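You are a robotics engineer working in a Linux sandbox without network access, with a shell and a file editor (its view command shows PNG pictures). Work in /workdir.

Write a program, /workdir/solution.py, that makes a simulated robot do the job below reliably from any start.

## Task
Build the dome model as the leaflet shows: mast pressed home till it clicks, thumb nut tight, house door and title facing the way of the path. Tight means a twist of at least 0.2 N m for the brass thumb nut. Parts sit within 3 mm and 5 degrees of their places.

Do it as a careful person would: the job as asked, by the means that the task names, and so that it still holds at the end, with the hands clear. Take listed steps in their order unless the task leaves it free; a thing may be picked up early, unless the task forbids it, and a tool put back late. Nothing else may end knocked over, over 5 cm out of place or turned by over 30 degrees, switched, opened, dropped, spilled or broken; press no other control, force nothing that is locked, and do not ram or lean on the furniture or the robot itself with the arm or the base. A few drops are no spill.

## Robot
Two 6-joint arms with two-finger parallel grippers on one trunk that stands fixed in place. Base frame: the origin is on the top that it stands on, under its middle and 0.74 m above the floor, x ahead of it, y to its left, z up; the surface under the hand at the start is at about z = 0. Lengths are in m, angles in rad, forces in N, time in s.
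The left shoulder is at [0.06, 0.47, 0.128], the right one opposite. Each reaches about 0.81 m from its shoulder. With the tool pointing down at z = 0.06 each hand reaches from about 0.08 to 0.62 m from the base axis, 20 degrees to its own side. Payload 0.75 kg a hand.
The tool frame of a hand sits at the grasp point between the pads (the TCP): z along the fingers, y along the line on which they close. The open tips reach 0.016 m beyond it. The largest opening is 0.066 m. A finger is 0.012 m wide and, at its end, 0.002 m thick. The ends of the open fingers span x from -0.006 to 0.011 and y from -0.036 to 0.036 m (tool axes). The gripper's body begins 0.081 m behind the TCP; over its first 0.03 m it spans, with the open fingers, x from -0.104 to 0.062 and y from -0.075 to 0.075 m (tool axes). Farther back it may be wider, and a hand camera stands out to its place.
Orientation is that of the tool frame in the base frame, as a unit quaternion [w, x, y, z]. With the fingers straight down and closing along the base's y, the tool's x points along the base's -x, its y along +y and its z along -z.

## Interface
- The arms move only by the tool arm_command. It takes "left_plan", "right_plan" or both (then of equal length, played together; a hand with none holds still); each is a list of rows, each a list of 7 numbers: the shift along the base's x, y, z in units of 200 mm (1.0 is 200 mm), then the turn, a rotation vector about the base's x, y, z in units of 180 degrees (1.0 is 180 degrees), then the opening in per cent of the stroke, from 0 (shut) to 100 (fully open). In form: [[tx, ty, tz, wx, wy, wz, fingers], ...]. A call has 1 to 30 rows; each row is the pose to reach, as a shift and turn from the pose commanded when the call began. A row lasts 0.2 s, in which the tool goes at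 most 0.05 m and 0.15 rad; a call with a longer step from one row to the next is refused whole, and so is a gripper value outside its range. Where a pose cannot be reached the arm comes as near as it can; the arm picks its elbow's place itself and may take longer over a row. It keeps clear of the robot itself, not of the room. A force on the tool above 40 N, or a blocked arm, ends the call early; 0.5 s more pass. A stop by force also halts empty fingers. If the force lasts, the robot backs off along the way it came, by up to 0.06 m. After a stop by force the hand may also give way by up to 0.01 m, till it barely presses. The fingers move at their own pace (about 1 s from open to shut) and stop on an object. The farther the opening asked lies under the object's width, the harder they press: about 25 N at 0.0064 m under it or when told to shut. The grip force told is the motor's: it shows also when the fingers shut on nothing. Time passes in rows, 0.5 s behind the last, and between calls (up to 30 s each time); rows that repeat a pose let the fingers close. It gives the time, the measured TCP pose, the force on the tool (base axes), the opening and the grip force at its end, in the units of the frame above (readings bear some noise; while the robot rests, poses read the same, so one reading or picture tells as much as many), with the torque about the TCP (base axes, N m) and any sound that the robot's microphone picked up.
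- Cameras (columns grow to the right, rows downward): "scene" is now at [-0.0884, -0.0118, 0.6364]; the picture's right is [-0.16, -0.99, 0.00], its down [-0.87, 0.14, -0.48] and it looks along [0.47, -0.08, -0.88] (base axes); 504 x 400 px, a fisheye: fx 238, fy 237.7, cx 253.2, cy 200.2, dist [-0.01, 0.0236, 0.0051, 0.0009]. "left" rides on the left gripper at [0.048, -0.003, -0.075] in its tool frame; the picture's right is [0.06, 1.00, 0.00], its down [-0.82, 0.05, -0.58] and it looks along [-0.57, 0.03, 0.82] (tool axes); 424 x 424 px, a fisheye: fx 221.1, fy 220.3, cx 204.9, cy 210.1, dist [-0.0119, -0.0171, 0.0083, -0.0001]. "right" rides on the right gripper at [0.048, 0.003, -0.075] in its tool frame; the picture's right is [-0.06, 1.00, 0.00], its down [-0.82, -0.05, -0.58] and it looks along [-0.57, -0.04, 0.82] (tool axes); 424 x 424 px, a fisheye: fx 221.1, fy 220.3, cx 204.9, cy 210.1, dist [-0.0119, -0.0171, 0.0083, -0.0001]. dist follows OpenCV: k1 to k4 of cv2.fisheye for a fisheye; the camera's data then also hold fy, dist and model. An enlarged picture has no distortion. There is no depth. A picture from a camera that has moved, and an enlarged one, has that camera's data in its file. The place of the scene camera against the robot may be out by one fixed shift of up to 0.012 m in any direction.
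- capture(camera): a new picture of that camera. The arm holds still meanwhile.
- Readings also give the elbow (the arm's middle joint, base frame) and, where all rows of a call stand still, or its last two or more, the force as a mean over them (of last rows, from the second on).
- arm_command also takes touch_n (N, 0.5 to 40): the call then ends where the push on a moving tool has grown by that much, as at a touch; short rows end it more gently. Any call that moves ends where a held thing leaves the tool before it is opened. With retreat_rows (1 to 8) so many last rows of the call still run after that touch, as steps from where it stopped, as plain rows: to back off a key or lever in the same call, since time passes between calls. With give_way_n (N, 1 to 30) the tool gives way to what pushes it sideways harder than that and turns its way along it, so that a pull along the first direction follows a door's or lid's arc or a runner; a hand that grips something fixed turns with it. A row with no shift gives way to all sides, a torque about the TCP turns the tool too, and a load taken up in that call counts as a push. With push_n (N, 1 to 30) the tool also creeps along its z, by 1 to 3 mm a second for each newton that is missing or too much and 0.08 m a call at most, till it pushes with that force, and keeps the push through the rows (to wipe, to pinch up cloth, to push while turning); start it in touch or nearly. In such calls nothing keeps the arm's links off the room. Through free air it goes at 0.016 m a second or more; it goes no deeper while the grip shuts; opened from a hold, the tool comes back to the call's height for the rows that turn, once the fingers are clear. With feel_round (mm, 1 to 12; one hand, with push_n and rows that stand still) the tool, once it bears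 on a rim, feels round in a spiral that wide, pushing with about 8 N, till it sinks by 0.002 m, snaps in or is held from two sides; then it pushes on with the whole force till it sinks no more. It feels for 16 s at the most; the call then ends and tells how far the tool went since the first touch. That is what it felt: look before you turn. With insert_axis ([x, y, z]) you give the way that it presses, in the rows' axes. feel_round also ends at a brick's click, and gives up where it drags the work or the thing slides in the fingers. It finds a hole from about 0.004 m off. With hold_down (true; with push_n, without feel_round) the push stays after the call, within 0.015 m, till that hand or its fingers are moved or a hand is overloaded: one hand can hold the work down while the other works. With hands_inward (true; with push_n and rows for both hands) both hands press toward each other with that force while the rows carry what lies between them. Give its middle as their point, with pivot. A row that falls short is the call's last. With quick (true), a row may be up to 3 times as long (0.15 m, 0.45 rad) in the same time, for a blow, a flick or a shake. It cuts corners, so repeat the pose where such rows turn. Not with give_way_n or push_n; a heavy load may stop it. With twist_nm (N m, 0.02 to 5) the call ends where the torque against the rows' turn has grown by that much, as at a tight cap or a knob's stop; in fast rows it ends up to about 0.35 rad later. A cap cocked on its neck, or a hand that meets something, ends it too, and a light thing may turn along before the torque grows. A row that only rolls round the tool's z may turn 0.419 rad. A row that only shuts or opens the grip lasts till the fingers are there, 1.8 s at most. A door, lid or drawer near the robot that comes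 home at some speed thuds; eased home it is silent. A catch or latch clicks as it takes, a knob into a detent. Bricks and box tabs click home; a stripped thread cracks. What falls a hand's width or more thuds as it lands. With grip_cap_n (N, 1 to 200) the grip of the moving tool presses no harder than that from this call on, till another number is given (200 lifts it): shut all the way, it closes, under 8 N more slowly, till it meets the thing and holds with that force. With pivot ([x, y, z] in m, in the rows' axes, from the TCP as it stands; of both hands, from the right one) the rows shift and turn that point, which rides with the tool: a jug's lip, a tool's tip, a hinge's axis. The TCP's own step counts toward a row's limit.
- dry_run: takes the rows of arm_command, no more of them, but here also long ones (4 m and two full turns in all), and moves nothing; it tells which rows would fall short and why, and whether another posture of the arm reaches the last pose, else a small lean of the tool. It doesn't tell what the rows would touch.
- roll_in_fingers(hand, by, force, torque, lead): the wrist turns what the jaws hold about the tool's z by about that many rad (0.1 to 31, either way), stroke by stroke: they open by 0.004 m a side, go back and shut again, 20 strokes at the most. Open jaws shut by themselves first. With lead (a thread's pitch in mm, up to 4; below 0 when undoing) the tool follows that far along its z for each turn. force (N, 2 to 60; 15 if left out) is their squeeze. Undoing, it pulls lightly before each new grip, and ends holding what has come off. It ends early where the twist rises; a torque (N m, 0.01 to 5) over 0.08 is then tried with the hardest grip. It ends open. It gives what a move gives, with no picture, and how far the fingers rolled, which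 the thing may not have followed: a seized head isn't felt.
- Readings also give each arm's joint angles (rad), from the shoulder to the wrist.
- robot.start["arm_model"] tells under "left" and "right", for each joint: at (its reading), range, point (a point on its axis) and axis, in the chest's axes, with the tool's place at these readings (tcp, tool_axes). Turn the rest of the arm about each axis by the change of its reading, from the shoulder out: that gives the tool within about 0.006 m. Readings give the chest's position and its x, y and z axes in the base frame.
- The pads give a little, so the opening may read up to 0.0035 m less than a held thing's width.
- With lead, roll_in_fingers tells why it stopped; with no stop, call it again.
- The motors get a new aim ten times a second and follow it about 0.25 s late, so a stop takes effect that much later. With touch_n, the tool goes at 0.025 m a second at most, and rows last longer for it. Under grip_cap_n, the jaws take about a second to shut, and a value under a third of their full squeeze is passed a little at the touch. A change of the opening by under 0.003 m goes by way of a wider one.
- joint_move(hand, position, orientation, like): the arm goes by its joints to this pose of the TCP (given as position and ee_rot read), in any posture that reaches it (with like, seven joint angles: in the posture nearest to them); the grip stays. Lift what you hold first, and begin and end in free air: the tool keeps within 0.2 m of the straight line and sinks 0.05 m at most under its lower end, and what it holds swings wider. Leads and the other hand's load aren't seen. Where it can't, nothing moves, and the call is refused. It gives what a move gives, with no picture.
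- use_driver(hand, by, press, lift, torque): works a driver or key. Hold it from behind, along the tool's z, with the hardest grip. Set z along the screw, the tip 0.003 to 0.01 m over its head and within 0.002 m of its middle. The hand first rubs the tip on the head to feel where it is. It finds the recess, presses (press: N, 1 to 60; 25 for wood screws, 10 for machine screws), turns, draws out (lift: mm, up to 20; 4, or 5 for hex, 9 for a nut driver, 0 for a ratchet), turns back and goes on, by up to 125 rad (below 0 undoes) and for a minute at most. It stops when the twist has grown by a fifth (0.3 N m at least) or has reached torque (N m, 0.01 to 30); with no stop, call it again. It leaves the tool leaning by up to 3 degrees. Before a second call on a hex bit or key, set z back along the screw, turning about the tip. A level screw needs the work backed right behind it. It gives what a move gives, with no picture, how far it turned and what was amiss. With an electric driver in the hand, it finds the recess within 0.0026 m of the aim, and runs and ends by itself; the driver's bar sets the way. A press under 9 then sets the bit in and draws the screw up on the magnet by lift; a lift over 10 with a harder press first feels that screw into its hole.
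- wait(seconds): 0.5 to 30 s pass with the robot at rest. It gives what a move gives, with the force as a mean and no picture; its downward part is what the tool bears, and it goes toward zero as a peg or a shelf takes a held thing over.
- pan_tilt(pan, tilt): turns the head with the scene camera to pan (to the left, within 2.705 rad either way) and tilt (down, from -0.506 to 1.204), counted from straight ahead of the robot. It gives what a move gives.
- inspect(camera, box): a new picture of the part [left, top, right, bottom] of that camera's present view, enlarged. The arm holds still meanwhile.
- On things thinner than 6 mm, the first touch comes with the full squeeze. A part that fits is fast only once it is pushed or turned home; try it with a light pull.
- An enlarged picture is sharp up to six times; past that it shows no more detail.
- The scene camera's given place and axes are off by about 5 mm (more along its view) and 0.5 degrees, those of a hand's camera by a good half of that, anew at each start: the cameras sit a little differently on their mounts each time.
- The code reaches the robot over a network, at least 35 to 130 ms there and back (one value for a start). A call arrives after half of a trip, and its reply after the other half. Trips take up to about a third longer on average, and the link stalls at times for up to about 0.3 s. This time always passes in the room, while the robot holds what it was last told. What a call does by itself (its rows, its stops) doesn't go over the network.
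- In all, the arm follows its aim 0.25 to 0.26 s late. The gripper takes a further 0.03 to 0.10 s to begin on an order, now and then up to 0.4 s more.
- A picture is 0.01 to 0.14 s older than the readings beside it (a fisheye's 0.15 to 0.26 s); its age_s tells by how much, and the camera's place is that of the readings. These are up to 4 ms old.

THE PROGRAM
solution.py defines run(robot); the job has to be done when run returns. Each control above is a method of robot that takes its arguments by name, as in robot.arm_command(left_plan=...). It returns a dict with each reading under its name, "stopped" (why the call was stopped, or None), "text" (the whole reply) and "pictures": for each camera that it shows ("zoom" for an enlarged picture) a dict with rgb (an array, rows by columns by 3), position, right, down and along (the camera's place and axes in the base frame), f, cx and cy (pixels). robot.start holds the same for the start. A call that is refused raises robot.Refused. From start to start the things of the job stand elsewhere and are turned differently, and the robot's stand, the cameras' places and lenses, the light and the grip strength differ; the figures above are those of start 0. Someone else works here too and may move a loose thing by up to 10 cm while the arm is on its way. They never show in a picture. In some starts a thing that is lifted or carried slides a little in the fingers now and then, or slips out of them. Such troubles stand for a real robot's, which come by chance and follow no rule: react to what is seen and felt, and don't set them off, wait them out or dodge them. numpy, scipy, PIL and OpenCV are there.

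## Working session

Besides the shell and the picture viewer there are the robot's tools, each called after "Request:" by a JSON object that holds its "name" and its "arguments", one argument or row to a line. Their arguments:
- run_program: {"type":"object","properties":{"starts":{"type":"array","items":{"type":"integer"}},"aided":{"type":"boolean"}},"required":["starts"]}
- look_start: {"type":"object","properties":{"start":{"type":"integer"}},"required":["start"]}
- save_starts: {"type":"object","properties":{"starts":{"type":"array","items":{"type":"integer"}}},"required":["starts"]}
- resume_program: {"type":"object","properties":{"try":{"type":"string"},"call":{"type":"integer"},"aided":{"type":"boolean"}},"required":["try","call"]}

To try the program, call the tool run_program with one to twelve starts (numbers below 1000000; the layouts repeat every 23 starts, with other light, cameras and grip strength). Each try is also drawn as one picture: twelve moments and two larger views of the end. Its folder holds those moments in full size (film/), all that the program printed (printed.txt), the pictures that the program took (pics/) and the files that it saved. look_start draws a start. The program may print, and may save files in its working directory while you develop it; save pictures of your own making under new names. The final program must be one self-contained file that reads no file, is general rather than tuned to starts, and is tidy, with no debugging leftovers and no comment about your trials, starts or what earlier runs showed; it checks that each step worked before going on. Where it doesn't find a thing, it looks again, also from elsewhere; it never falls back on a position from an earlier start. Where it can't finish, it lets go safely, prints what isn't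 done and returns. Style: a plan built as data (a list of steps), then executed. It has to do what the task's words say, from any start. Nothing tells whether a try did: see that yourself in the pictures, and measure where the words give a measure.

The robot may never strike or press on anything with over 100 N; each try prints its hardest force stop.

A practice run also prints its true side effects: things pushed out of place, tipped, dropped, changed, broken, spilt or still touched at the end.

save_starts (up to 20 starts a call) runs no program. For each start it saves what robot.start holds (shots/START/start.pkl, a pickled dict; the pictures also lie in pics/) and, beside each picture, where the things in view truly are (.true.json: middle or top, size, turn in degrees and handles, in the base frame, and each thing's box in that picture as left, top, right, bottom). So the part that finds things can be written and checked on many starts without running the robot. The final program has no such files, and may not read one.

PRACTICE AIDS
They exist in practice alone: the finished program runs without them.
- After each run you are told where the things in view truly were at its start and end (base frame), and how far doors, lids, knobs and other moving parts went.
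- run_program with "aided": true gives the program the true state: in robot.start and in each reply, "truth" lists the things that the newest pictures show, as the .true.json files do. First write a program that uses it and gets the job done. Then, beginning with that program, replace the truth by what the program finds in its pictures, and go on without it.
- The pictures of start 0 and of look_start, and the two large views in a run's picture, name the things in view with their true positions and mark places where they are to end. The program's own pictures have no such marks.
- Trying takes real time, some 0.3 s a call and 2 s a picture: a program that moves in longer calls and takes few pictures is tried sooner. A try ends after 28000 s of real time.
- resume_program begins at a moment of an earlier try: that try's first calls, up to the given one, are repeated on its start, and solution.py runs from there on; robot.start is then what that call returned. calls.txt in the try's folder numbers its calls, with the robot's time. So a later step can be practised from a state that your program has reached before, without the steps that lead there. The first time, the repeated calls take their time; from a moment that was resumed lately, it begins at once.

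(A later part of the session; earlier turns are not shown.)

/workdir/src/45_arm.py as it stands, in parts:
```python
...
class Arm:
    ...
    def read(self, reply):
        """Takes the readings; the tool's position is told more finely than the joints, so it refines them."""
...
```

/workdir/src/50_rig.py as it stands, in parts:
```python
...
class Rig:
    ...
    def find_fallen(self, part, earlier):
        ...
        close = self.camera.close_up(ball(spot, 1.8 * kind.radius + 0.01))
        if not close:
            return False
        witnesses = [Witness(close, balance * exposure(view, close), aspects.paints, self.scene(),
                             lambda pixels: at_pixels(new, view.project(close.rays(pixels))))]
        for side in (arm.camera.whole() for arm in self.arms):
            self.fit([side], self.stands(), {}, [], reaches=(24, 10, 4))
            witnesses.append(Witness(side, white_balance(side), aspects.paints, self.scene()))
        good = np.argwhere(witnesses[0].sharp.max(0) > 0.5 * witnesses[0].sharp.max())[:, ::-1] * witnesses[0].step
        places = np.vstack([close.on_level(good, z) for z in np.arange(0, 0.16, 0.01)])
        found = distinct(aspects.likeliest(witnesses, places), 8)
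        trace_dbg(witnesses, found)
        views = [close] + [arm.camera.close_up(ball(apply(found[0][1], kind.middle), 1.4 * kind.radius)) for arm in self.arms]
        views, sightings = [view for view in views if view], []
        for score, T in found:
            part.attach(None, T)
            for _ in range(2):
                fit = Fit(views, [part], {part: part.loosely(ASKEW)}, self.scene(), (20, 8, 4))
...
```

```bash
cd /workdir && cat src/70_work.py src/80_steps.py
```

```text
# ---------------------------------------------------------------- the work

NEAR_ENOUGH, STRAIGHT_ENOUGH, TIGHT, TRIES = 3 * MM, 5 * DEG, 0.2, 7
LEAD, SPIN, SLIDE = MM / (2 * np.pi), 2.7, 40 * MM

# For the left hand: position, heading and lean of the poses from which its camera looks; the first is its rest.
LOOKOUTS = [((0.33, 0.4, 0.28), -95, 35), ((0.42, 0.3, 0.27), -30, 10), ((0.22, 0.28, 0.27), -120, 10),
            ((0.38, 0.1, 0.28), -45, 22), ((0.25, 0.08, 0.3), -140, 10)]


def mm(x=0.0, y=0.0, z=0.0):
    return shift(x * MM, y * MM, z * MM)


def lookout(arm, index):
    (x, y, z), facing, lean = LOOKOUTS[index]
    side = np.sign(arm.link.shoulder[1])
    return shift(x, side * y, z) @ turn_z(side * facing * DEG) @ turn_y((180 - lean) * DEG)


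class Builder:
    """The skills that the steps of the plan are made of."""

    def __init__(self, robot):
        self.board, rack, holder = Thing("board", BOARD), Thing("rack", RACK), Thing("holder", HOLDER)
        things = [self.board, Thing("leaflet", LEAFLET), rack, holder,
                  Thing("mast", MAST, parent=holder), Thing("title", TITLE, mm(*HOLDER_TITLE_AT), holder),
                  *(Thing(f"rib {k + 1}", RIB, mm(0, y), rack) for k, y in enumerate(RACK_ROW)),
                  Thing("ring", RING), Thing("house", HOUSE), Thing("hub", HUB), Thing("disc", DISC), Thing("nut", NUT),
                  Thing("red tree", RED_TREE), Thing("green tree 1", GREEN_TREE), Thing("green tree 2", GREEN_TREE)]
        self.things, self.rig = {thing.name: thing for thing in things}, Rig(robot, things)
        self.tried, self.came_from, self.before, self.surplus = [], {}, {}, []
        self.slid = collections.defaultdict(lambda: np.zeros(3))

    # moving through free air

    def travel(self, arm, goal):
        path = way_to(self.rig, arm, goal)
        arm.forget_play()
        arm.follow(path, rest=2)

    def park(self, arm):
        """Takes the hand to the side, from where its camera watches the board."""
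        if norm(gap_between(arm.hand.T, lookout(arm, 0))[:3]) > 0.06:
            arm.opening = 0.0 if arm.held else STROKE
            self.travel(arm, lookout(arm, 0))
        if arm.adrift:
            arm.anchor()

    def back_off(self, arm):
        """Gets a hand clear of the work after some trouble."""
        if arm.held and arm.has_lost_hold():
            arm.held.attach(None)
            arm.held.known, arm.held = False, None
        if room_of(self.rig, [arm.held]).round_load(arm, arm.q) < 0.7 * ROOMY:
            if arm.held:
                arm.withdraw(0.045 * UP, -UP)
            else:
                arm.open_to(max(arm.opening, arm.gap + 14 * MM))
                arm.withdraw(-0.045 * arm.hand.T[:3, 2], -UP)

    # finding things

    def survey(self):
        """Finds everything with the scene camera, and sets all three cameras right against the board."""
        rig = self.rig
        for arm in rig.arms:
            self.park(arm)
        view = rig.camera.whole()
        if not rig.find(self.board, rig.camera, view, spread(15, 15, 1, 6)):
            raise Trouble("the board is not in view")
        rig.true_up_scene(self.board)
        for thing in rig.things[1:]:
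            if thing.parent is None:
                rig.find(thing, rig.camera, view)
        for arm in rig.arms:
            if rig.fit([arm.camera.whole()], rig.stands(), {}, [self.board], reaches=(44, 16, 6, 3), tries=40):
                raise Trouble(f"the {arm.side} camera does not find the board")
        rig.outset = rig.latest = rig.snapshot()

    def look_round(self, part):
        """With the arms out of the way, finds again what is no longer where it was; the part is checked as well."""
        rig = self.rig
        for arm in rig.arms:
            self.park(arm)
        things = [thing for thing in rig.things if thing.parent is None or thing is part]
        things = [thing for thing in things if not (thing.fast or rig.holder_of(thing))]
        rig.latest = rig.snapshot()
        for stands in (True, False):
            lost = [thing for thing in things if (thing.kind in STANDS) == stands and not (thing.known and rig.still_there(thing))]
            for thing in lost:
                thing.known = False
            for thing in lost:
                if not (thing is part and part in self.before and rig.find_fallen(part, self.before[part])
                        or rig.find(thing, rig.camera, rig.latest.view)):
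                    thing.known = bool(thing.parent) and thing.parent.known

    def hunt(self, thing):
        """Looks for a thing that the scene camera does not show, with the hands' cameras, from several places."""
        rig = self.rig
        for index, arm in itertools.product(range(len(LOOKOUTS)), rig.arms):
            if index and (arm.held or strain(arm, lookout(arm, index)) == np.inf):
                continue
            self.park(rig.other(arm))
            self.travel(arm, lookout(arm, index))
            view = arm.camera.whole()
            rig.fit([view], rig.stands(), {}, [], reaches=(24, 10, 4))
            if rig.find(thing, arm.camera, view):
                return
        raise Trouble(f"the {thing.name} is nowhere to be seen")

    # picking up

    def close_in(self, part, arm, grasp):
        """Brings the open hand from its stand-off to the part, guided by the cameras, and shuts it."""
        def goal(back):
            return part.world @ grasp.T @ shift(z=-back)

        def look():
            focus = np.vstack([ball(apply(goal(0), PAD), 0.045), ball(part.middle, min(part.kind.radius, 0.05))])
            self.rig.look(arm, [part], focus)

        look()
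        arm.move(goal(0.034), rest=2)
        look()
        arm.line_up(goal(0.02), [PAD], goal(0)[:3, 2], 1.2 * MM, 2 * DEG)
        arm.creep(goal(0), [PAD], goal(0)[:3, 2])
        trace("near", part.name, gap_between(goal(0), arm.hand.T) / U)
        arm.grip(part, grasp)

    def take(self, part, arm, grasp):
        self.tried.append((arm, part.world @ grasp.T))
        self.park(self.rig.other(arm))
        arm.opening = spare_for(grasp.width)
        self.travel(arm, part.world @ grasp.T @ shift(z=-grasp.stand_off))
        self.close_in(part, arm, grasp)
        self.tried.pop()

    def pick_up(self, part, route):
        arm, grasp, *_ = route.next_leg()
        rise = route.rise(route.places[0])
        self.take(part, arm, grasp)
        now = inv(arm.hand.T) @ part.world @ grasp.T @ shift(*PAD)
        centred = pose(swing(now[:3, 1], Y) @ now[:3, :3], now[:3, 3] * (1, 0, 1))
        self.came_from[part], arm.held = Place(part.parent, part.T), part
        part.parent, part.T = arm.hand, centred @ inv(grasp.T @ shift(*PAD))
        arm.withdraw(rise * UP, arm.hand.T[:3, 2])

    # putting in

    def put(self, part, route):
        """Carries the held part to the next place of its route and lowers it there; returns that place."""
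        arm, _, place, like = route.next_leg()
        kind, way = part.kind, -place.base.world[:3, 2] if place.base else -UP
        entry, needed = (kind.entry, [part, place.base]) if place.base else (0, [part])

        def goal(up):
            return shift(*-way * up) @ world_of(place) @ like @ inv(part.T)

        def look():
            focus = np.vstack([ball(point, 0.03) for point in (*apply(world_of(place), kind.marks), part.middle)])
            if arm.has_lost_hold():
                raise Trouble(f"the {part.name} has slipped from the fingers")
            self.rig.look(arm, needed, focus)

        self.tried.append((arm, goal(0)))
        self.park(self.rig.other(arm))
        self.travel(arm, goal(max(route.rise(place), entry + 0.025)))
        if arm.adrift:
            arm.anchor()
        look()
        for attempt in range(3):
            arm.move(goal(entry + 16 * MM), rest=2)
            look()
            marks = apply(inv(goal(0)) @ world_of(place), kind.marks)
            arm.line_up(goal(entry + 6 * MM), marks, way, kind.play if place.base else 3 * MM)
            self.rig.heard.clear()
            height = arm.creep(goal(0), marks, way, 4 * MM)
            look()
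            off, turn = kind.misfit(inv(world_of(place)) @ part.world)
            trace("lowered", part.name, round(height / MM, 1), np.r_[off / MM, turn / DEG])
            if not place.base or off[2] < kind.drive + 2.5 * MM and norm(off[:2]) < 4 * MM:
                self.tried.pop()
                return place
            arm.withdraw(-way * (entry - height + 20 * MM), way)
        raise Trouble(f"the {part.name} does not go in")

    def let_go(self, arm, place):
        part = arm.held
        if part:
            arm.slide(3 * MM * UP)
            part.attach(place.base, world_of(place) if part.fast else None)
            arm.held = None
        gap, back = min(spare_for(arm.grasp.width), arm.gap + 14 * MM), -arm.grasp.stand_off * arm.hand.T[:3, 2]
        if part and not place.base:
            room, poses = room_of(self.rig, [part]), [shift(*back * k / 2) @ arm.hand.T for k in range(3)]
            gap += 18 * MM * all(room.round_hand(T, gap + 18 * MM) > 5 * MM for T in poses)
        arm.open_to(gap)
        arm.withdraw(back, -UP)

    def press_home(self, arm, place):
        mast = self.things["mast"]
        for _ in range(12):
            mast.fast = mast.fast or any(word in sound for sound in self.rig.heard for word in ("snap", "click"))
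            if mast.fast:
                return self.let_go(arm, place)
            arm.slide(-3 * MM * UP)
        raise Trouble("the mast has not clicked")

    def height_of(self, nut, arm, place):
        self.rig.look(arm, [nut, place.base], ball(nut.middle, 0.04))
        off, turn = NUT.misfit(inv(world_of(place)) @ nut.world)
        trace("nut", np.r_[off / MM, turn / DEG], "hand", (inv(world_of(place)) @ arm.hand.T)[:3, 3] / MM)
        return off[2]

    def grip_again(self, nut, arm, place):
        """Lets go of the nut, rolls back and grips it anew; returns the twist that the joint takes by itself."""
        arm.open_to(arm.grasp.width + 12 * MM)
        arm.roll(-SPIN - 0.15 - arm.spin)
        idle = arm.roll(0.25)
        self.height_of(nut, arm, place)
        now, seat = inv(world_of(place)) @ arm.hand.T, inv(world_of(place)) @ nut.world
        upright = pose(swing(now[:3, 2], -UP) @ now[:3, :3], UP * (seat[2, 3] + NUT.pinches[0][0][2] + PAD[2]))
        if norm((now - upright)[:2, 3]) > 2 * MM or abs((now - upright)[2, 3]) > 2.5 * MM:
            arm.withdraw(0.034 * UP, -UP)
            self.close_in(nut, arm, arm.grasp._replace(T=inv(seat) @ upright))
        else:
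            arm.grip(nut, arm.grasp)
        return idle

    def wring(self, arm, height, idle):
        """One stroke on the nut, in small steps near its seat; returns the most twist that the fingers gave it.

        A tight nut works its way out of fingers that slip on it, so the stroke ends when they begin to close.
        """
        twists, least_gap = [0.0], arm.gap - 1.6 * MM
        while arm.spin < SPIN - 0.1 and arm.gap > least_gap and sum(twist > TIGHT for twist in twists) < 4:
            angle = min(0.12 if twists[-1] > TIGHT / 2 else 0.3 if height < 2 * MM else 1.2, SPIN - arm.spin)
            twists.append(abs(arm.roll(angle, angle * LEAD) - idle))
            height -= angle * LEAD
        trace("wring", round(idle, 2), np.array(twists) * 100)
        return max(twists)

    def screw_down(self, arm, place):
        """Turns the nut stroke by stroke, watching it sink, till it has stood well over a tight twist more than once."""
        nut = self.things["nut"]
        nut.attach(place.base)
        arm.held, nut.fast, start = None, True, self.height_of(nut, arm, place)
        idle = arm.roll(0.12) if start > 2.5 * MM else self.grip_again(nut, arm, place)
        for stroke in range(24):
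            height = self.height_of(nut, arm, place)
            if stroke > 3 and height > max(start, NUT.drive) - 1.2 * MM:
                nut.fast = False
                raise Trouble("the nut does not catch the thread")
            twist = self.wring(arm, height, idle)
            if twist > 1.05 * TIGHT and height < 2.5 * MM:
                self.surplus.append(twist - TIGHT)
            if len(self.surplus) > 4 or len(self.surplus) > 1 and sum(self.surplus) > 0.9 * TIGHT:
                return self.let_go(arm, place)
            idle = self.grip_again(nut, arm, place)
        raise Trouble("the nut does not get tight")

    def check(self, part, place, arm):
        """Looks at the part that the hand has just left; returns whether it sits at the place."""
        self.rig.look(arm, [part], ball(part.middle, part.kind.radius + 0.015), [place.base] * bool(place.base))
        off, turn = part.kind.misfit(inv(world_of(place)) @ part.world)
        trace("check", part.name, np.r_[off / MM, turn / DEG])
        return norm(off) < NEAR_ENOUGH and turn < STRAIGHT_ENOUGH

    # whole steps

    def places_for(self, step):
        """The step's free seats, the one that is farthest for the nearer arm first, and its waiting places."""
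        part, base = self.things[step.part], self.things[step.base]
        taken = [thing.at for thing in self.rig.riders(base) if thing.kind is part.kind and thing is not part]
        free = [Place(base, T) for T in step.seats if all(norm((base.world @ T)[:3, 3] - at) > 0.02 for at in taken)]
        shoulder = min((arm.link.shoulder for arm in self.rig.arms), key=lambda point: norm(point - part.at))
        return sorted(free, key=lambda place: -norm(world_of(place)[:3, 3] - shoulder)) + [Place(base, T) for T in step.waits]

    def best_slide(self, step):
        """The stand, its shift, the arm and the grasp of the slide that opens the best route for the step's part."""
        part, options = self.things[step.part], []

        def cost_after(stand, by):
            load = {thing: thing.T for thing in self.rig.known() if not thing.parent and stand.bears(thing.middle)}
            for thing, T in load.items():
                thing.T = shift(*by) @ T
            seat, *sockets = self.places_for(step)
            cost = Route(self.rig, part, seat, sockets).best()[0]
            for thing, T in load.items():
                thing.T = T
            return cost

        if cost_after(self.board, 0 * UP) < np.inf:
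            return None
        for stand, length, angle in itertools.product(self.rig.stands(), (0.6 * SLIDE, 0.8 * SLIDE, SLIDE), np.arange(0, 360, 22.5)):
            by = length * (stand.world @ turn_z(angle * DEG))[:3, 0]
            if (stand is self.board or stand.bears(part.middle)) and norm(self.slid[stand] + by) < SLIDE + MM:
                cost, arm, grasp = hold_for_sliding(self.rig, stand, by)
                if arm:
                    options.append((0.3 * cost + 2 * length / SLIDE + cost_after(stand, by), stand, by, arm, grasp))
        trace("slides", [(round(o[0], 1), o[1].name, o[2] / MM, o[3].side) for o in sorted(options, key=FIRST)[:3]])
        return next((option[1:] for option in sorted(options, key=FIRST) if option[0] < np.inf), None)

    def make_room(self, step):
        """Where no route is open, slides the board or the part's stand by a few centimetres; tells whether it did."""
        slide = self.best_slide(step)
        if slide:
            stand, by, arm, grasp = slide
            self.take(stand, arm, grasp)
            start = arm.hand.T
            self.slid[stand] += by
            for _ in range(2):
                arm.move(shift(*by) @ start, stride=0.005, rest=2)
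            stand.T = shift(*(arm.hand.T - start)[:2, 3]) @ stand.T
            arm.slide(-6 * MM * unit(by))
            self.let_go(arm, None)
        return bool(slide)

    def fit_part(self, step, shunned):
        """Takes the step's part to its seat, by way of other places where one grasp will not do."""
        part = self.things[step.part]
        for thing in (self.things[step.base], part):
            if not thing.known:
                self.hunt(thing.chain()[-1])
        seat, *sockets = self.places_for(step)
        for leg in range(5):
            if part.parent is None:
                part.settle()
            for arm in self.rig.arms:
                if not arm.held:
                    self.park(arm)
            if leg or part not in self.before:
                self.before[part] = self.rig.snapshot()
            back = [self.came_from[part]] if self.rig.holder_of(part) else []
            route = Route(self.rig, part, seat, sockets + back, shunned)
            if part.fast:
                (arm, grasp, *_), place = route.next_leg(), seat
                self.take(part, arm, grasp)
            else:
                if not self.rig.holder_of(part):
                    self.pick_up(part, route)
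                arm, place = self.rig.holder_of(part), self.put(part, route)
            (step.finish if place is seat else Builder.let_go)(self, arm, place)
            if self.check(part, place, arm) and place is seat:
                return
        raise Trouble(f"the {part.name} does not sit in its place")

    def carry_out(self, step):
        """Does one step, looking afresh after each trouble; returns the last trouble if the step stays undone."""
        reason = None
        self.tried.clear()
        for attempt in range(TRIES):
            try:
                for arm in self.rig.arms * bool(attempt):
                    self.back_off(arm)
                if not self.rig.outset:
                    self.survey()
                elif attempt:
                    self.look_round(self.things[step.part])
                if isinstance(reason, NoRoute) and self.make_room(step):
                    self.look_round(self.things[step.part])
                return self.fit_part(step, self.tried[1:] if attempt < TRIES - 2 else [])
            except Trouble as trouble:
                trace("TROUBLE", trouble)
                reason = trouble
        return reason

    def put_aside(self, arm):
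        """Sets the held part down where it came from, or else lowers it onto whatever is under it."""
        part = arm.held
        try:
            place = self.put(part, Route(self.rig, part, self.came_from[part]))
        except Trouble:
            place = Place(None, part.world)
            arm.creep(shift(z=-apply(part.world, part.shape.points)[:, 2].min()) @ arm.hand.T, [PAD], -UP)
        self.let_go(arm, place)

    def clear_hands(self):
        """Puts back whatever is still held and takes both hands away from the work."""
        for arm in self.rig.arms:
            with contextlib.suppress(Trouble):
                self.back_off(arm)
                if arm.held:
                    self.put_aside(arm)
            with contextlib.suppress(Trouble):
                self.park(arm)


# ---------------------------------------------------------------- the plan, in the leaflet's order

# seats: where on its base the part may end; waits: other sockets in which it may stand on its way there.
Step = collections.namedtuple("Step", "part base seats finish waits", defaults=[Builder.let_go, ()])

PLAN = [
    Step("house", "board", [mm(*HOUSE_AT)]),
    Step("mast", "board", [mm()], Builder.press_home),
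    Step("hub", "mast", [mm(z=112.8)]),
    *(Step(f"rib {k + 1}", "board", [turn_z(angle * DEG) @ mm(RIB_RADIUS) for angle in RIB_ANGLES]) for k in range(8)),
    Step("disc", "mast", [mm(z=131.4)]),
    Step("nut", "mast", [mm(z=138.6)], Builder.screw_down),
    Step("ring", "board", [mm(z=100.4)]),
    Step("red tree", "board", [mm(*RED_TREE_AT)], waits=[mm(*place) for place in GREEN_TREES_AT]),
    *(Step(f"green tree {k}", "board", [mm(*place) for place in GREEN_TREES_AT]) for k in (1, 2)),
    Step("title", "board", [mm(*TITLE_AT)]),
]


def build(builder):
    for done, step in enumerate(PLAN):
        trouble = builder.carry_out(step)
        if trouble:
            print(f"Stopped: {trouble}. Not done: {', '.join(step.part for step in PLAN[done:])}.")
            break
    else:
        print("The dome model is built.")
    builder.clear_hands()
```

```bash
cd /workdir && cat src/60_plan.py
```

```text
# ---------------------------------------------------------------- choosing grasps and ways

Grasp = collections.namedtuple("Grasp", "T width stand_off cost")
Place = collections.namedtuple("Place", "base T")

TIP_CLOUD = FINGERS[1].cloud(4 * MM)[FINGERS[1].cloud(4 * MM)[:, 2] > -35 * MM]
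KNUCKLE_CLOUD = FINGERS[1].cloud(9 * MM)[FINGERS[1].cloud(9 * MM)[:, 2] <= -35 * MM]
JOINT_RANGE = np.array([(-2.6, 2.6), (-1.7, 1.12), (0.6, 2.95), (-2.2, 2.2), (0.3, 2.07), (-2.9, 2.9)])
JOINT_EASE = np.array([(-2.0, 2.0), (-1.5, 0.95), (0.85, 2.7), (-1.2, 1.2), (0.6, 1.95), (-2.6, 2.6)])
PALM_CORNERS = PALM.points[PALM.points[:, 2] > -0.15]
TOUCHING, ROOMY = 1.5 * MM, 25 * MM


def spare_for(width):
    """The opening with which the fingers come to a thing of this width."""
    return min(STROKE, 1.15 * width + 14 * MM)


def hand_clouds(gap):
    """Points on the fingertips and on the rest of a hand, in the tool's axes."""
    tips, knuckles = (np.vstack([(points + (0, gap / 2, 0)) * (1, side, 1) for side in (1, -1)])
                      for points in (TIP_CLOUD, KNUCKLE_CLOUD))
    return tips, np.vstack([knuckles, PALM.cloud(14 * MM)])


def limb_cloud(arm, q):
    """Points on the forearm and the upper half of the upper arm."""
    joints = arm.link.frames(q + arm.errors[3:9])[1] + arm.errors[:3]
    ends = ((joints[1] + joints[2]) / 2, joints[2]), (joints[2], joints[4])
    return np.vstack([np.linspace(a, b, 12) + side for a, b in ends for side in ball(0, 0.035)])


def strain(arm, poses):
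    """How awkward each of these poses is for the arm; infinite where it is out of reach."""
    q = arm.angles_for(poses)
    wrist = poses[..., :3, :3] @ arm.link.wrist + poses[..., :3, 3] - arm.link.shoulder
    fine = ((q > JOINT_RANGE[:, 0]) & (q < JOINT_RANGE[:, 1])).all(-1) & (np.linalg.norm(wrist[..., :2], axis=-1) > 0.11)
    beyond = (q - np.clip(q, *JOINT_EASE.T)) / np.abs(JOINT_RANGE - JOINT_EASE).min(1)
    out, post = (poses[..., :3, 3] - arm.link.shoulder)[..., :2], -arm.link.shoulder[:2]
    round_post = np.maximum(0, 1 - np.abs(unit(out) @ (post[1], -post[0])) / 0.14) * ((out - post) @ post > 0)
    return np.where(fine, (beyond ** 2).sum(-1) + 0.02 * q[..., 5] ** 2 + 8 * round_post ** 2, np.inf)


def body_cost(arm, hand, grasp, rise):
    """The cost of a pose near the robot's post or the arm's own foot, where the robot keeps its distance."""
    poses = [shift(z=rise) @ hand, hand @ shift(z=-grasp.stand_off), hand]
    points = np.vstack([apply(T, np.vstack(hand_clouds(STROKE))) for T in poses])
    for centre, wary in ((arm.link.shoulder, 0.16), (np.zeros(3), 0.09)):
        if np.linalg.norm((points - centre)[:, :2], axis=1).min() < wary:
            inward = unit((centre - hand[:3, 3]) * (1, 1, 0))
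            barred = arm.barred(poses + [shift(*inward * step * MM) @ hand for step in (6, 12, 18)])
            return np.inf if any(barred[:-2]) else barred[-2] + 0.5 * barred[-1]
    return 0.0


@functools.cache
def grasps_of(kind):
    """The tool's poses on a part, but for those that its likenesses add."""
    grasps, room, tips = [], Room([kind.shape.cloud(2 * MM)], floor=False), np.array([(-2, 0, 16), (8, 0, 16)]) * MM
    for rank, (point, axis, width) in enumerate(kind.pinches):
        straight = unit(cross(axis, cross(axis, UP)))
        for angle in (0, *(side * a for a in (10, 20, 30, 45, 60, 75, 90, 110, 135) for side in (1, -1))):
            z = rot(axis * angle * DEG) @ straight
            for y in (axis, -axis):
                T = pose(np.c_[cross(y, z), y, z], point) @ shift(*-PAD * (kind is not NUT, 1, 1))
                for rest in kind.rests:
                    down = -(rest @ T)[2, 2]
                    if down > 0.45 and abs((rest @ T)[2, 1]) < 0.2:
                        T = T @ shift(z=min(0, apply(rest @ T, tips)[:, 2].min() - 1.3 * MM) / down)
                if all(room.round_hand(T @ shift(z=-back), spare_for(width)) > 2 * MM for back in (0, 0.015, 0.03)):
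                    grasps.append(Grasp(T, width, kind.stand_off, 0.25 * rank + 0.4 * (kind is RIB and T[0, 0] < 0)))
    return grasps


class Room:
    """Things to keep clear of, as points on their surfaces."""

    def __init__(self, clouds, floor=True):
        self.tree, self.floor = cKDTree(np.vstack(clouds), balanced_tree=False, compact_nodes=False), floor

    def round(self, points, most=ROOMY):
        """How near these points come to anything, up to most."""
        nearest = min(most, self.tree.query(points, distance_upper_bound=most)[0].min())
        return min(nearest, points[:, 2].min() + TOUCHING) if self.floor else nearest

    def round_hand(self, T, gap, most=10 * MM):
        tips, bulk = hand_clouds(gap)
        return min(self.round(apply(T, tips), most), self.round(apply(T, bulk), most + 8 * MM) - 8 * MM)

    def round_arm(self, arm, q, gap, most=10 * MM):
        limbs = self.round(limb_cloud(arm, q), most + 15 * MM) - 15 * MM
        return min(limbs, self.round_hand(arm.pose_at(q), gap, most))

    def round_load(self, arm, q):
        """The room round the arm at these joint angles and round what it holds."""
        if not arm.held:
            return self.round_arm(arm, q, max(arm.gap, arm.opening), ROOMY)
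        load = apply(arm.pose_at(q) @ arm.held.T, arm.held.shape.cloud(5 * MM))
        return min(self.round_arm(arm, q, arm.gap, ROOMY), self.round(load))


def room_of(rig, without, arms=()):
    """The known things, the low clutter in line with the leaflet, the robot's stand and these arms."""
    clouds = [apply(thing.world, thing.shape.cloud()) for thing in rig.known() if thing not in without]
    clouds.append(rig.stand.shape.cloud(8 * MM))
    for leaflet in (thing for thing in rig.known() if thing.kind is LEAFLET):
        clouds.append(apply(leaflet.world, np.mgrid[0.06:0.2:0.01, -0.55:0.55:0.01, 0.04:0.041].reshape(3, -1).T))
    if not all(thing.known for thing in rig.things if thing.kind in STANDS):
        clouds.append(np.mgrid[0.1:0.7:0.01, -0.6:0.6:0.01, 0.15:0.151].reshape(3, -1).T)
    for arm in arms:
        clouds += [apply(arm.hand.T, np.vstack(hand_clouds(arm.gap))), limb_cloud(arm, arm.q)]
    return Room(clouds)


def way_to(rig, arm, goal):
    """Joint angles through which the arm and its load get to the goal with room to spare."""
    room, end, rng = room_of(rig, [arm.held], [rig.other(arm)]), arm.angles_for(goal), np.random.default_rng(0)
    if np.isnan(end).any():
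        raise Trouble(f"the {arm.side} arm cannot reach")
    ends = [(arm.pose_at(q)[:3, 3], 0.75 * room.round_load(arm, q) - MM) for q in (arm.q, end)]
    low, high = np.minimum.reduce([arm.q, end, JOINT_EASE[:, 0]]), np.maximum.reduce([arm.q, end, JOINT_EASE[:, 1]])

    def is_clear(q):
        at = arm.pose_at(q)[:3, 3]
        return room.round_load(arm, q) >= min(0.95 * ROOMY, *(least + 0.2 * norm(at - place) for place, least in ends))

    back = np.array([0, -1, 0, 0, 1, 0])
    for attempt in range(400):
        if attempt < 36:
            lifts = 0.1 * np.array(sorted(itertools.product(range(6), repeat=2), key=sum)[attempt])
            vias = [q + lift * back for q, lift in zip((arm.q, end), lifts) if lift]
        else:
            vias = [q + rng.uniform(0, 0.6) * back + rng.normal(size=6) * attempt / 800 for q in (arm.q, end)]
        corners = [arm.q, *(np.clip(q, low, high) for q in vias), end]
        checks = arm.sweep(corners, 0.015, 0.08)
        if all(is_clear(checks[i]) for i in rng.permutation(len(checks))):
            return arm.sweep(corners)
    raise Trouble(f"no clear way for the {arm.side} arm")


class NoRoute(Trouble):
    """No chain of grasps takes a part to its seat."""


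def world_of(place):
    return place.T if place.base is None else place.base.world @ place.T


class Route:
    """The cheapest way of taking a part to its seat; where no one grasp will do, it is set down in between.

    sockets are other places in which the part may stand for a while; shunned lists poses at which an arm has failed.
    """

    def __init__(self, rig, part, seat, sockets=(), shunned=()):
        self.rig, self.part, self.shunned, self.room = rig, part, shunned, room_of(rig, [part])
        self.likes = np.array(part.kind.likes)
        self.places, self.sockets = [Place(part.parent, part.T), seat], list(sockets)

    def rise(self, place):
        """How far the part has to go up from this place to be free of everything."""
        points, heights = apply(world_of(place), self.part.shape.cloud(5 * MM)), np.arange(0.03, 0.16, 0.01)
        return next((z for z in heights if self.room.round(points + z * UP) > 0.7 * ROOMY), heights[-1])

    def table_places(self, rests):
        """Free places on the table between the arms, for these ways of resting."""
        kind, spots = self.part.kind, []
        grid = np.mgrid[0.06:0.52:0.02, -0.3:0.31:0.02, 0.015:0.016].reshape(3, -1).T
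        free = self.room.tree.query(grid)[0] - kind.radius
        far = np.max([np.linalg.norm(grid - arm.link.shoulder, axis=1) for arm in self.rig.arms], axis=0)
        for i in np.argsort(far - 3 * np.minimum(free, 0.04)):
            if free[i] > 0.012 and len(spots) < 10 and all(norm(grid[i] - spot) > 0.07 for spot in spots):
                spots.append(grid[i])
        return [Place(None, shift(*spot[:2]) @ turn_z(yaw) @ rest)
                for rest in rests for spot in spots for yaw in kind.yaws(rest, 30)]

    def reach_costs(self, place, holds):
        """For each hold and likeness, the cost of the hand's pose at this place, as far as the arm alone goes."""
        rise, costs = self.rise(place) if place.base else 0.04, []
        for arm, group in itertools.groupby(holds, key=lambda hold: hold[0]):
            hands = world_of(place) @ self.likes @ np.array([grasp.T for _, grasp in group])[:, None]
            fine = (hands[..., 2, 2] < 0) & ((hands[..., 2, :3] @ PALM_CORNERS.T).min(-1) + hands[..., 2, 3] > 0.012)
            if self.part.kind is NUT and place.base:
                fine &= hands[..., 2, 2] < -0.995
            for T in (T for other, T in self.shunned if other is arm):
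                fine &= np.abs((hands - T)[..., :3, :] * (1, 1, 1, 20)).max((-1, -2)) > 0.3
            cost, hands = np.full(fine.shape, np.inf), hands[fine]
            cost[fine] = strain(arm, np.array([hands, hands @ shift(z=-self.part.kind.stand_off), shift(z=rise) @ hands])).max(0)
            cost[fine] += (np.arccos(np.minimum(-hands[:, 2, 2], 1)) / (55 * DEG)) ** 2
            costs.append(cost)
        return np.concatenate(costs), rise

    def room_cost(self, arm, hand, grasp, rise):
        """The cost of what is near as the open hand comes to this pose and goes straight up from it."""
        gap = spare_for(grasp.width)
        least = self.room.round_arm(arm, arm.angles_for(hand), gap)
        for T in [hand @ shift(z=-grasp.stand_off * k / 3) for k in (1, 2, 3)] + [shift(z=z) @ hand for z in (0.015, rise / 2, rise)]:
            least = min(least, self.room.round_hand(T, gap))
            if least < TOUCHING:
                return np.inf
        return 1.5 * (1 - least / (10 * MM)) ** 2

    def search(self, places, holds, held):
        """The cost of the best route, and its steps as indices of place, hold and likeness.

        The slow checks are made only on the steps of the route that leads so far.
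        """
        costs, rises = zip(*(self.reach_costs(place, holds) for place in places))
        costs, checks = np.array(costs), collections.defaultdict(lambda: [body_cost, self.room_cost])
        if held:
            costs[0], costs[0, -1, 0], checks[0, len(holds) - 1, 0] = np.inf, 0, []
        tolls = np.array([0, 0] + [2 + (place.base is None) for place in places[2:]])
        own, best = np.array([grasp.cost for _, grasp in holds]), costs.min(2)
        while True:
            total, steps = cheapest(best, own, tolls)
            steps = [(p, h, int(costs[p, h].argmin())) for p, h in steps]
            due = max((len(checks[step]) for step in steps), default=0)
            if not due:
                return total, steps
            for p, h, k in (step for step in steps if len(checks[step]) == due):
                arm, grasp = holds[h]
                costs[p, h, k] += checks[p, h, k].pop()(arm, world_of(places[p]) @ self.likes[k] @ grasp.T, grasp, rises[p])
                best[p, h] = costs[p, h].min()

    def best(self):
        """The cost of the best route, and for each of its stops the place, the arm, its grasp and the likeness."""
        holder = self.rig.holder_of(self.part)
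        holds = [(arm, grasp) for arm in self.rig.arms for grasp in grasps_of(self.part.kind)]
        if holder:
            holds.append((holder, holder.grasp._replace(T=inv(self.part.T), cost=0)))
        places, rests = self.places, self.part.kind.rests
        total, steps = self.search(places, holds, holder)
        for too_dear, sockets, ways in ((4, self.sockets, rests[:1]), (9, [], rests[1:])):
            if total > too_dear:
                places = places + sockets + self.table_places(ways)
                total, steps = self.search(places, holds, holder)
        trace("plan", self.part.name, round(total, 2), [(p, holds[h][0].side[0], h, round(angle_between((world_of(places[p]) @ self.likes[k] @ holds[h][1].T)[:3, 2], -UP) / DEG)) for p, h, k in steps])
        return total, [(places[p], *holds[h], self.likes[k]) for p, h, k in steps]

    def next_leg(self):
        """The arm and its grasp, the place that it should bring the part to, and the part's likeness there."""
        stops = self.best()[1]
        if not stops:
            raise NoRoute(f"no grasp takes the {self.part.name} to its place")
        (_, arm, grasp, first), (place, _, _, second) = stops[:2]
        return arm, grasp._replace(T=first @ grasp.T), place, second @ inv(first)


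def hold_for_sliding(rig, stand, by):
    """The cost, the arm and the grasp for sliding a stand by so much, with the pull in line with its middle."""
    load = [thing for thing in rig.known() if stand.bears(thing.middle)]
    room, outline = room_of(rig, load), apply(stand.world, stand.shape.cloud(5 * MM))
    if any(room.round(outline + share * by + 3 * MM * UP) < 3 * MM for share in (0.5, 1)):
        return np.inf, None, None
    grasps = [grasp._replace(cost=0) for grasp in grasps_of(stand.kind)
              if abs(cross(apply(stand.world @ grasp.T, PAD) - stand.middle, unit(by))[2]) < 20 * MM]
    holds = [(arm, grasp) for arm in rig.arms if not arm.held for grasp in grasps]
    route = Route(rig, stand, Place(None, shift(*by) @ stand.world))
    total, steps = route.search(route.places, holds, None) if holds else (np.inf, [])
    return (total, *holds[steps[0][1]]) if steps else (np.inf, None, None)


def cheapest(costs, own, tolls):
    """The cheapest chain of holds from place 0 to place 1: its cost and its pairs of place and hold.

    costs has a row for each place and a column for each hold; own is each hold's cost and tolls each place's.
    """
    reach, trail, totals = np.where(np.arange(len(costs)) == 0, 0, np.inf), [], []
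    for _ in range(3):
        taking = reach[:, None] + costs
        leaving = taking.min(0) + own + costs
        reach = leaving.min(1) + tolls
        trail.append((taking.argmin(0), leaving.argmin(1)))
        totals.append(reach[1])
    steps, place = [], 1
    for taken_at, left_by in trail[int(np.argmin(totals))::-1] if min(totals) < np.inf else ():
        hold = int(left_by[place])
        steps[:0] = [(int(taken_at[hold]), hold), (place, hold)]
        place = steps[0][0]
    return min(totals), steps
```

```bash
cd /workdir && cat src/25_parts.py src/27_kinds.py
```

```text
RIB_RADIUS, RIB_ANGLES = 105.0, 22.5 + 45.0 * np.arange(8)
HOUSE_AT, TITLE_AT = (0.0, -50.0), (108.0, -120.0)
RED_TREE_AT, GREEN_TREES_AT = (-126.0, -111.0), ((-126.0, 111.0), (126.0, 111.0))
RACK_ROW, HOLDER_TITLE_AT = 34.0 * (np.arange(8) - 3.5), (0.0, -60.0)


def board_faces():
    """The origin is in the middle of the lawn; the path runs toward -y."""
    faces = slab(300.8, 270.7, -18, 0, 1.5, "pine")
    faces += [(rectangle(293.5, 263.3, 0.02), "lawn"), (circle(91.3, 0.06, 64), "sand")]
    faces += put([(rectangle(17, 51.7, 0.04), "sand")], -8.1, -105.85)
    for angle in RIB_ANGLES:
        faces += put(put(pocket(14.8, 6.8, 3.55, 12, 1.2, 3, "orange"), RIB_RADIUS), yaw=angle)
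    faces += pocket(14.6, 14.6, 4.05, 16, 1.3, 3, "orange")
    faces += put(pocket(45, 37, 3.2, 6, 1.1, 2.5, "grey"), *HOUSE_AT)
    faces += put(pocket(61.2, 5, 3.05, 7.5, 1.0, 2.5, "grey"), *TITLE_AT)
    for place in (RED_TREE_AT, *GREEN_TREES_AT):
        faces += put(tube(10, 4.1, 0, 13, "grey", 24, "dark"), *place)
    return faces


def rack_faces():
    """The origin is in the middle of the row of pockets for the ribs' feet; their heads lie toward -x."""
    faces = put(slab(112.6, 273.5, -8, 0, 1, "pine"), -39) + put(slab(10, 272, 108.5, 118, 0.8, "pine"), -83.3)
    for y in (-130.3, 130.3):
        faces += put(block(10, 10, 0, 108.5, "pine"), -83.3, y)
    for y in RACK_ROW:
        faces += put(pocket(14.9, 6.6, 3.25, 10, 1.2, 3, "grey"), 0, y)
        for side in (-5.7, 5.7):
            faces += put(block(9.9, 4.1, 118, 123.75, "grey"), -83.3, y + side)
    return faces


def holder_faces():
    """The origin is under the mast."""
    faces = put(slab(72, 280, -8, 0, 1, "pine"), 0, 60) + pocket(14.8, 14.8, 3.27, 15, 1.2, 3, "grey")
    faces += put(pocket(61.3, 5.2, 3.2, 9, 1, 2.5, "grey"), *HOLDER_TITLE_AT)
    for y in (60, 120, 180):
        faces += put(tube(9.85, 4.3, 0, 12, "grey", 24, "dark"), 0, y)
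    return faces


def house_faces():
    """The door is in the wall toward -y."""
    gables = [np.array([(x, -18, 32), (x, 18, 32), (x, 0, 46)]) for x in (-22, 22)]
    faces = block(44, 36, 0, 32, "yellow") + loft(gables, "roof")
    return faces + put(block(9, 1, 7.1, 24.2, "dark"), -9, -18) + put(block(11, 1, 15.1, 24.2, "dark"), 9, -18)


def mast_faces():
    stud = loft([circle(3, 128, 16), circle(3, 150, 16), circle(2, 151, 16)], "steel")
    return block(14, 14, 0, 112.8, "walnut") + block(9, 9, 112.8, 128, "walnut")[1:] + stud


def hub_faces():
    def tooth(slot, z):
        sin, cos = np.sin(22.5 * DEG), np.cos(22.5 * DEG)
        (x0, y0), (x1, y1) = ((r * cos + slot * sin, r * sin - slot * cos) for r in (12.45, 27.6))
        return np.array([(x0, y0, z), (x1, y1, z), (28, 0, z), (x1, -y1, z), (x0, -y0, z)])

    faces = loft([circle(28, 0), circle(28, 5)], "orange") + pocket(10, 10, 5, 18.5, 0.01, 1, "orange")
    for k in range(8):
        faces += put(loft([tooth(3.4, 5), tooth(3.4, 14.8), tooth(4.6, 18.5)], "orange")[1:], yaw=45 * k)
    return faces


def rib_faces():
    """The origin is under the foot; x points out of the dome."""
    outer = [(7, 0), (7, 22), (5, 41), (1, 56), (-4.45, 69), (-13.4, 84.8), (-26.7, 100.4), (-41, 112.4), (-56, 121),
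             (-72, 127.3), (-90, 131.1)]
    inner = [(-7, 0), (-7.3, 22), (-8.8, 38), (-12.5, 52), (-17.1, 63), (-23.9, 75), (-37, 91), (-49, 100.7),
             (-62, 108.4), (-74.5, 113.5), (-74.5, 118)]
    ledge, chin = (-13.4, 100.4), (-90, 118)
    pieces = [[inner[i], outer[i], outer[i + 1], inner[i + 1]] for i in range(10)]
    pieces += [[outer[5], ledge, outer[6]], [inner[10], outer[10], chin]]
    rim = outer[:6] + [ledge] + outer[6:] + [chin] + inner[::-1]
    faces = [([(x, y, z) for x, z in piece], "ply") for piece in pieces for y in (-3, 3)]
    return faces + loft([[(x, y, z) for x, z in rim] for y in (-3, 3)], "burnt", capped=False)


def nut_faces():
    """A knurled head on a narrow boss."""
    profile = ((3.1, 0), (7, 0), (7, 5), (14, 5), (14, 15), (3.1, 15), (3.1, 0))
    return loft([circle(r, z, 24) for r, z in profile], ["brass", "knurl", "brass", "knurl", "brass", "dark"], capped=False)


def title_faces():
    """The print is on the face toward -y."""
    sheet = [(x, -2.03, z) for x, z in ((-28, 11), (28, 11), (28, 33), (-28, 33))]
    return block(60, 4, 0, 34, "white") + [(sheet, "navy")]


def tree_faces(paint):
    trunk = loft([circle(3, 0, 16), circle(3.8, 1, 16), circle(3.8, 33, 16)], "burnt")
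    crown = ((7, 33), (16, 38), (18, 44.3), (18, 58.3), (14, 69), (5, 76))
    return trunk + loft([circle(r, z, 9) for r, z in crown], paint)


# Cuts through a finger, in the tool's axes: z, least x, greatest x, inner y, outer y (y from the pad outward).
FINGER_CUTS = np.array([(-80, -20.5, 23.5, 7, 24), (-62, -23.8, 29.7, 7, 22), (-54, -25.7, 31.9, 6.6, 21.5),
                        (-47, -23.5, 25.9, 5.9, 22), (-43, -22.2, 21.8, 5.5, 23.1), (-33, -18.8, 18.1, 4.8, 23),
                        (16, -2, 8, 0.3, 1.7)])


def finger_faces(side):
    return loft([[(x0, side * y0, z), (x1, side * y0, z), (x1, side * y1, z), (x0, side * y1, z)]
                 for z, x0, x1, y0, y1 in FINGER_CUTS], "black")


def palm_faces():
    """The rail of the fingers, the two cameras and the wrist, in the tool's axes."""
    boxes = ((-36, 26, 152, -108, -80), (26, 62, 24, -100, -70), (-113, -30, 44, -145, -90), (-35, 35, 64, -235, -108))
    return [face for x0, x1, depth, low, high in boxes for face in put(block(x1 - x0, depth, low, high, "black"), (x0 + x1) / 2)]


def stand_faces(shoulders):
    """The robot's post and the feet of its arms."""
    faces = loft([circle(r, z, 12) for r, z in ((52, 0), (52, 20), (24, 25), (24, 560))], "black")
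    for x, y, _ in shoulders:
        faces += put(loft([circle(r, z, 12) for r, z in ((90, 0), (90, 75), (65, 80), (65, 160))], "black"), x / MM, y / MM)
    return faces


class Kind:
    """What is known of one kind of thing, in its own axes and in mm.

    keys: the paints to search for. ups: the directions that may point up when it lies at rest, the steadiest
    first; leans: others in which it may be found. turns: how often it looks the same in one turn about z; flips: whether it does so
    upside down. pinches: the ways to hold it, best first, each a point, the closing direction and the width.
    marks: the points that must meet their places as it goes in, to within play; entry: how far above its seat that
    begins; drive: how much of that is left to be pressed or screwed. stand_off: from how far the fingers come to it.
    """

    def __init__(self, faces, keys, ups=(UP,), leans=(), turns=1, flips=False, pinches=(), marks=((0, 0, 0),), play=0.7,
                 entry=0, drive=0, stand_off=60):
        self.shape, self.keys, self.turns = Shape(faces), keys, turns
        points = self.shape.points
        low, high = points.min(0), points.max(0)
        self.middle = (low + high) / 2
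        self.radius = np.linalg.norm(points - self.middle, axis=1).max()
        self.rests = [self._resting(up) for up in ups]
        self.lies = self.rests + [self._resting(up) for up in leans]
        self.height = max(apply(rest, points)[:, 2].max() for rest in self.rests)
        sides = [np.eye(4)] + [shift(z=high[2]) @ turn_x(np.pi)] * flips
        self.likes = [turn_z(2 * np.pi * k / turns) @ side for k in range(turns) for side in sides]
        self.pinches = [(np.array(point) * MM, unit(axis), width * MM) for point, axis, width in pinches]
        self.marks, self.play, self.entry, self.drive = np.array(marks) * MM, play * MM, entry * MM, drive * MM
        self.stand_off = stand_off * MM

    def _resting(self, up):
        """The pose in which it lies on the level z = 0 with its middle over the origin."""
        T = turn_x(np.pi) if up[2] == -1 else pose(swing(up, UP))
        return shift(*-apply(T, self.middle)[:2], -apply(T, self.shape.points)[:, 2].min()) @ T

    def yaws(self, rest, step):
        """Turns about the upright, that many degrees apart, in which it looks different as it lies thus."""
        if self is LEAFLET:
            return np.arange(-24, 25, 4) * DEG
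        return np.arange(0, 360 / (self.turns if abs(rest[2, 2]) > 0.99 else 1) - 1, step) * DEG

    def misfit(self, T):
        """The shift of its middle and the turn, likenesses apart, that it shows at this pose against the origin."""
        tilts = [angle_between((T @ like)[:3, 2], UP) for like in self.likes]
        turns = [norm(rotvec(T @ like)) for like in self.likes]
        return apply(T, self.middle) - self.middle, min(tilts if self.turns > 8 else turns)


def leaflet_faces():
    return loft([apply(turn_y(32 * DEG), rectangle(1, 426, z)) for z in np.linspace(0, 302, 11)], "white")


BOARD = Kind(board_faces(), ["lawn", "sand"],
             pinches=[((*at, 9), axis, 20) for at in (RED_TREE_AT, *GREEN_TREES_AT) for axis in (X + Y, X - Y)]
             + [(R @ (RIB_RADIUS + 2, 0, 8), R @ Y, 14) for R in (rot(angle * DEG * UP) for angle in RIB_ANGLES)])
RACK = Kind(rack_faces(), ["pine", "burnt"])
HOLDER = Kind(holder_faces(), ["pine", "walnut"], pinches=[((0, y, 8.5), axis, 20.5) for y in (0, 60, 120) for axis in (X, Y)])
LEAFLET = Kind(leaflet_faces(), ["white"])
HOUSE = Kind(house_faces(), ["roof", "yellow"], (UP, X, -X, Y, -Y),
             pinches=[((0, 0, 21), X, 44), ((0, 0, 21), Y, 36)], marks=rectangle(44, 36, 0), entry=6)
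MAST = Kind(mast_faces(), ["walnut"], (X, UP), turns=4, pinches=[((0, 0, z), X, 14) for z in (95, 65, 35)], entry=16, drive=3.5)
HUB = Kind(hub_faces(), ["orange"], (UP, -UP), turns=4, pinches=[((0, 0, 10), X, 56), ((0, 0, 10), X + Y, 56)], entry=38)
RIB = Kind(rib_faces(), ["ply"], (Y, -Y),
           pinches=[((x, 0, z), Y, 6) for x, z in ((-21, 90), (-41, 104), (-8, 60), (-62, 116), (0, 35))]
           + [((-2, 0, 39), (1, 0, 0.16), 14), ((-46, 0, 106.5), (0.63, 0, 0.78), 14)],
           marks=[(0, 0, 0), (-82, 0, 118)], entry=13.5)
DISC = Kind(tube(26, 3.45, 0, 8, "white", bore="dark"), ["white"], turns=12, flips=True,
            pinches=[((0, 0, 4), X, 52)], entry=19.5)
NUT = Kind(nut_faces(), ["brass"], (UP, -UP, X), turns=12, pinches=[((0, 0, 9.5), X, 28)], entry=13, drive=6.5, stand_off=40)
RING = Kind(tube(90, 80, 0, 10, "teal", 64), ["teal"], turns=16, flips=True,
            pinches=[((85, 0, 5), X, 10)], marks=circle(85, 0, 4), play=1.5, entry=10)
TITLE = Kind(title_faces(), ["white", "navy"], (UP, Y, -Y),
             pinches=[*(((x, 0, 24), Y, 4) for x in (0, 17, -17)), ((0, 0, 20), X, 60)],
             marks=[(-30, 0, 0), (30, 0, 0)], entry=8)
RED_TREE, GREEN_TREE = (Kind(tree_faces(paint), [paint], (X, UP, -UP), [X - 0.8 * UP], turns=9,
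                             pinches=[((0, 0, 51), Y, 35)], entry=13, drive=5)
                        for paint in ("red", "green"))


def patch(xs, y, zs):
    return np.array([(x, y, z) for x in xs for z in zs]) * MM


def door_shows(door, wall):
    """1 for a yellow wall with dark openings, -1 for a plain yellow wall, 0 for anything else."""
    door, wall = np.median(door[:, 2]), np.median(wall[:, 2])
    return int(wall > 0.6) * (int(door < 0.45 * wall) - int(door > 0.8 * wall))


def print_shows(ground, letters):
    """1 for bright letters on a blue ground, else 0."""
    return int(np.median(ground[:, 2]) < -0.15 and np.percentile(letters[:, 0], 90) > np.median(ground[:, 0]) + 0.5)


FRONTS = {HOUSE: (patch((-11, -9, -7, 6, 9, 12), -18.6, (17, 19.5, 22)), patch((-18, -1, 18), -18.6, range(12, 29, 4)), door_shows),
          TITLE: (patch(range(-24, 25, 6), -2.1, (14, 20, 31)), patch(range(-20, 21), -2.1, (24, 26)), print_shows)}
```

```bash
cd /workdir && cat dev/ed.py && python - <<'E'
import sys; sys.path.insert(0,'dev')
s=open('src/37_fallen.py').read(); t=open('src/50_rig.py').read()
t=t.replace('''        good = np.argwhere(witnesses[0].sharp.max(0) > 0.5 * witnesses[0].sharp.max())[:, ::-1] * witnesses[0].step
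        places''','''        good = np.argwhere(witnesses[0].sharp.max(0) > max(0.1, 0.5 * witnesses[0].sharp.max()))[:, ::-1] * witnesses[0].step
        if not len(good):
            return False
        places''')
open('src/50_rig.py','w').write(t)
E
cat dev/mk.sh; cat dev/st.py | head -50; cat dev/e12.py
```

```text
def sub(f,a,b,n=1):
    f='/workdir/'+f; s=open(f).read(); assert s.count(a)>=1,(f,a); open(f,'w').write(s.replace(a,b) if n==0 else s.replace(a,b,n))
def between(f,a,b,new):
    """replaces from a up to (not including) b"""
    f='/workdir/'+f; s=open(f).read(); i=s.index(a); j=s.index(b,i+len(a)) if b else len(s); open(f,'w').write(s[:i]+new+s[j:])
#!/bin/bash
# usage: mk.sh file...   (src modules below 90 + debug + given dev files)
cd /workdir; cat src/[0-8]*.py dev/debug.py "$@" > solution.py; python -m py_compile solution.py && wc -l solution.py
from t6 import *
barred.n=0
def state(a,n):
    r,s=a.split(':'); d=glob.glob(f'/workdir/runs/{int(r):03d}_start{s}')[0]; L,F,_=pickle.load(open(d+'/log.pkl','rb'))
    b=Builder(Fake(pickle.load(open(d+'/start.pkl','rb')))); rig=b.rig; f=[f for f in F if max(f['ns'])<=n][-1]; rig.camera.eye.T=f['scene_eye']
    for i,(a,h) in enumerate(zip(rig.arms,f['hands'])): a.errors=h[2]; a.cov=f['covs'][i]; a.hand.T=h[0]
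    for k,T in f['poses'].items(): t=b.things[k]; t.parent,t.T,t.known=None,T,True
    for k,(p,fast) in f['parents'].items():
        if k not in f['poses']: continue
        t=b.things[k]; t.fast=fast
        if p and p.endswith('hand'):
            i=p.startswith('right'); a=rig.arms[i]; t.attach(a.hand); a.held=t; a.opening=0.0; a.grasp=Grasp(*f['grasps'][i])
        elif p: t.attach(b.things[p])
    rep=[r for m,_,_,r in L if m<=n and 'left_position' in r][-1]
    for a in rig.arms: a.read(rep)
    return b

def drops(b):
    rig=b.rig; b.survey(); rng=np.random.default_rng(int(abs(b.board.at[0])*1e7)); T=Tap.me
    names=[f'rib {k}' for k in rng.permutation(8)[:4]+1]+['title','mast']+list(rng.permutation(['house','hub','disc','nut','ring','red tree']))[:5]
    for n in names:
        part=b.things[n]; step=[s for s in PLAN if s.part==n][0]
        if step.base=='mast': step=step._replace(base='board')
        try:
            for a in rig.arms: b.park(a)
            if not part.known: continue
            seat,*so=b.places_for(step); route=Route(rig,part,seat,so)
            if part.parent is None: part.settle()
            b.before[part]=rig.snapshot(); n0=T.n; old=part.world
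            b.pick_up(part,route); arm,_,place,like=route.next_leg()
            path=way_to(rig,arm,shift(z=max(route.rise(place),part.kind.entry+.025))@world_of(place)@like@inv(part.T))
            r=int(rng.integers(1,4) if rng.random()<.55 else rng.integers(4,11)); arm.forget_play(); arm.follow(path[:r]); at=part.world
            try: arm.open_to(arm.gap+6*MM); arm.open_to(0)
            except Trouble: pass
            if arm.has_lost_hold(): arm.held=None; part.attach(None); part.known=False
            else: trace('DROP failed',n); arm.open_to(STROKE); arm.held=None; part.attach(None); part.known=False
            for a in rig.arms: b.back_off(a)
            for a in rig.arms: b.park(a)
            rig.latest=rig.snapshot(); n1=T.n
            ok=rig.find_fallen(part,b.before[part]); n2=T.n
            T.fits.append(dict(T.fits[-1],drop=dict(name=n,n0=n0,n1=n1,n2=n2,old=old,at=at,T=part.world,ok=ok)))
            cost=-1
            if ok: part.settle(); cost=Route(rig,part,seat,so).best()[0]
            trace('DROP',n,n1,'row',r,apply(at,part.kind.middle)/MM,ok,part.middle/MM,part.world[2,:3],round(cost,1))
            for t in rig.known():
                if t is not part and (t.kind is RIB or t.kind in STANDS) and not rig.still_there(t): trace('DROP moved',t.name); t.known=t.kind in STANDS
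        except Trouble as e:
            trace('TROUBLE',n,e)
            try:
                for a in rig.arms: b.back_off(a)
                b.clear_hands(); b.look_round(part)
            except Trouble as e: trace('TROUBLE',e)
def run(robot): guarded(robot,drops)
```

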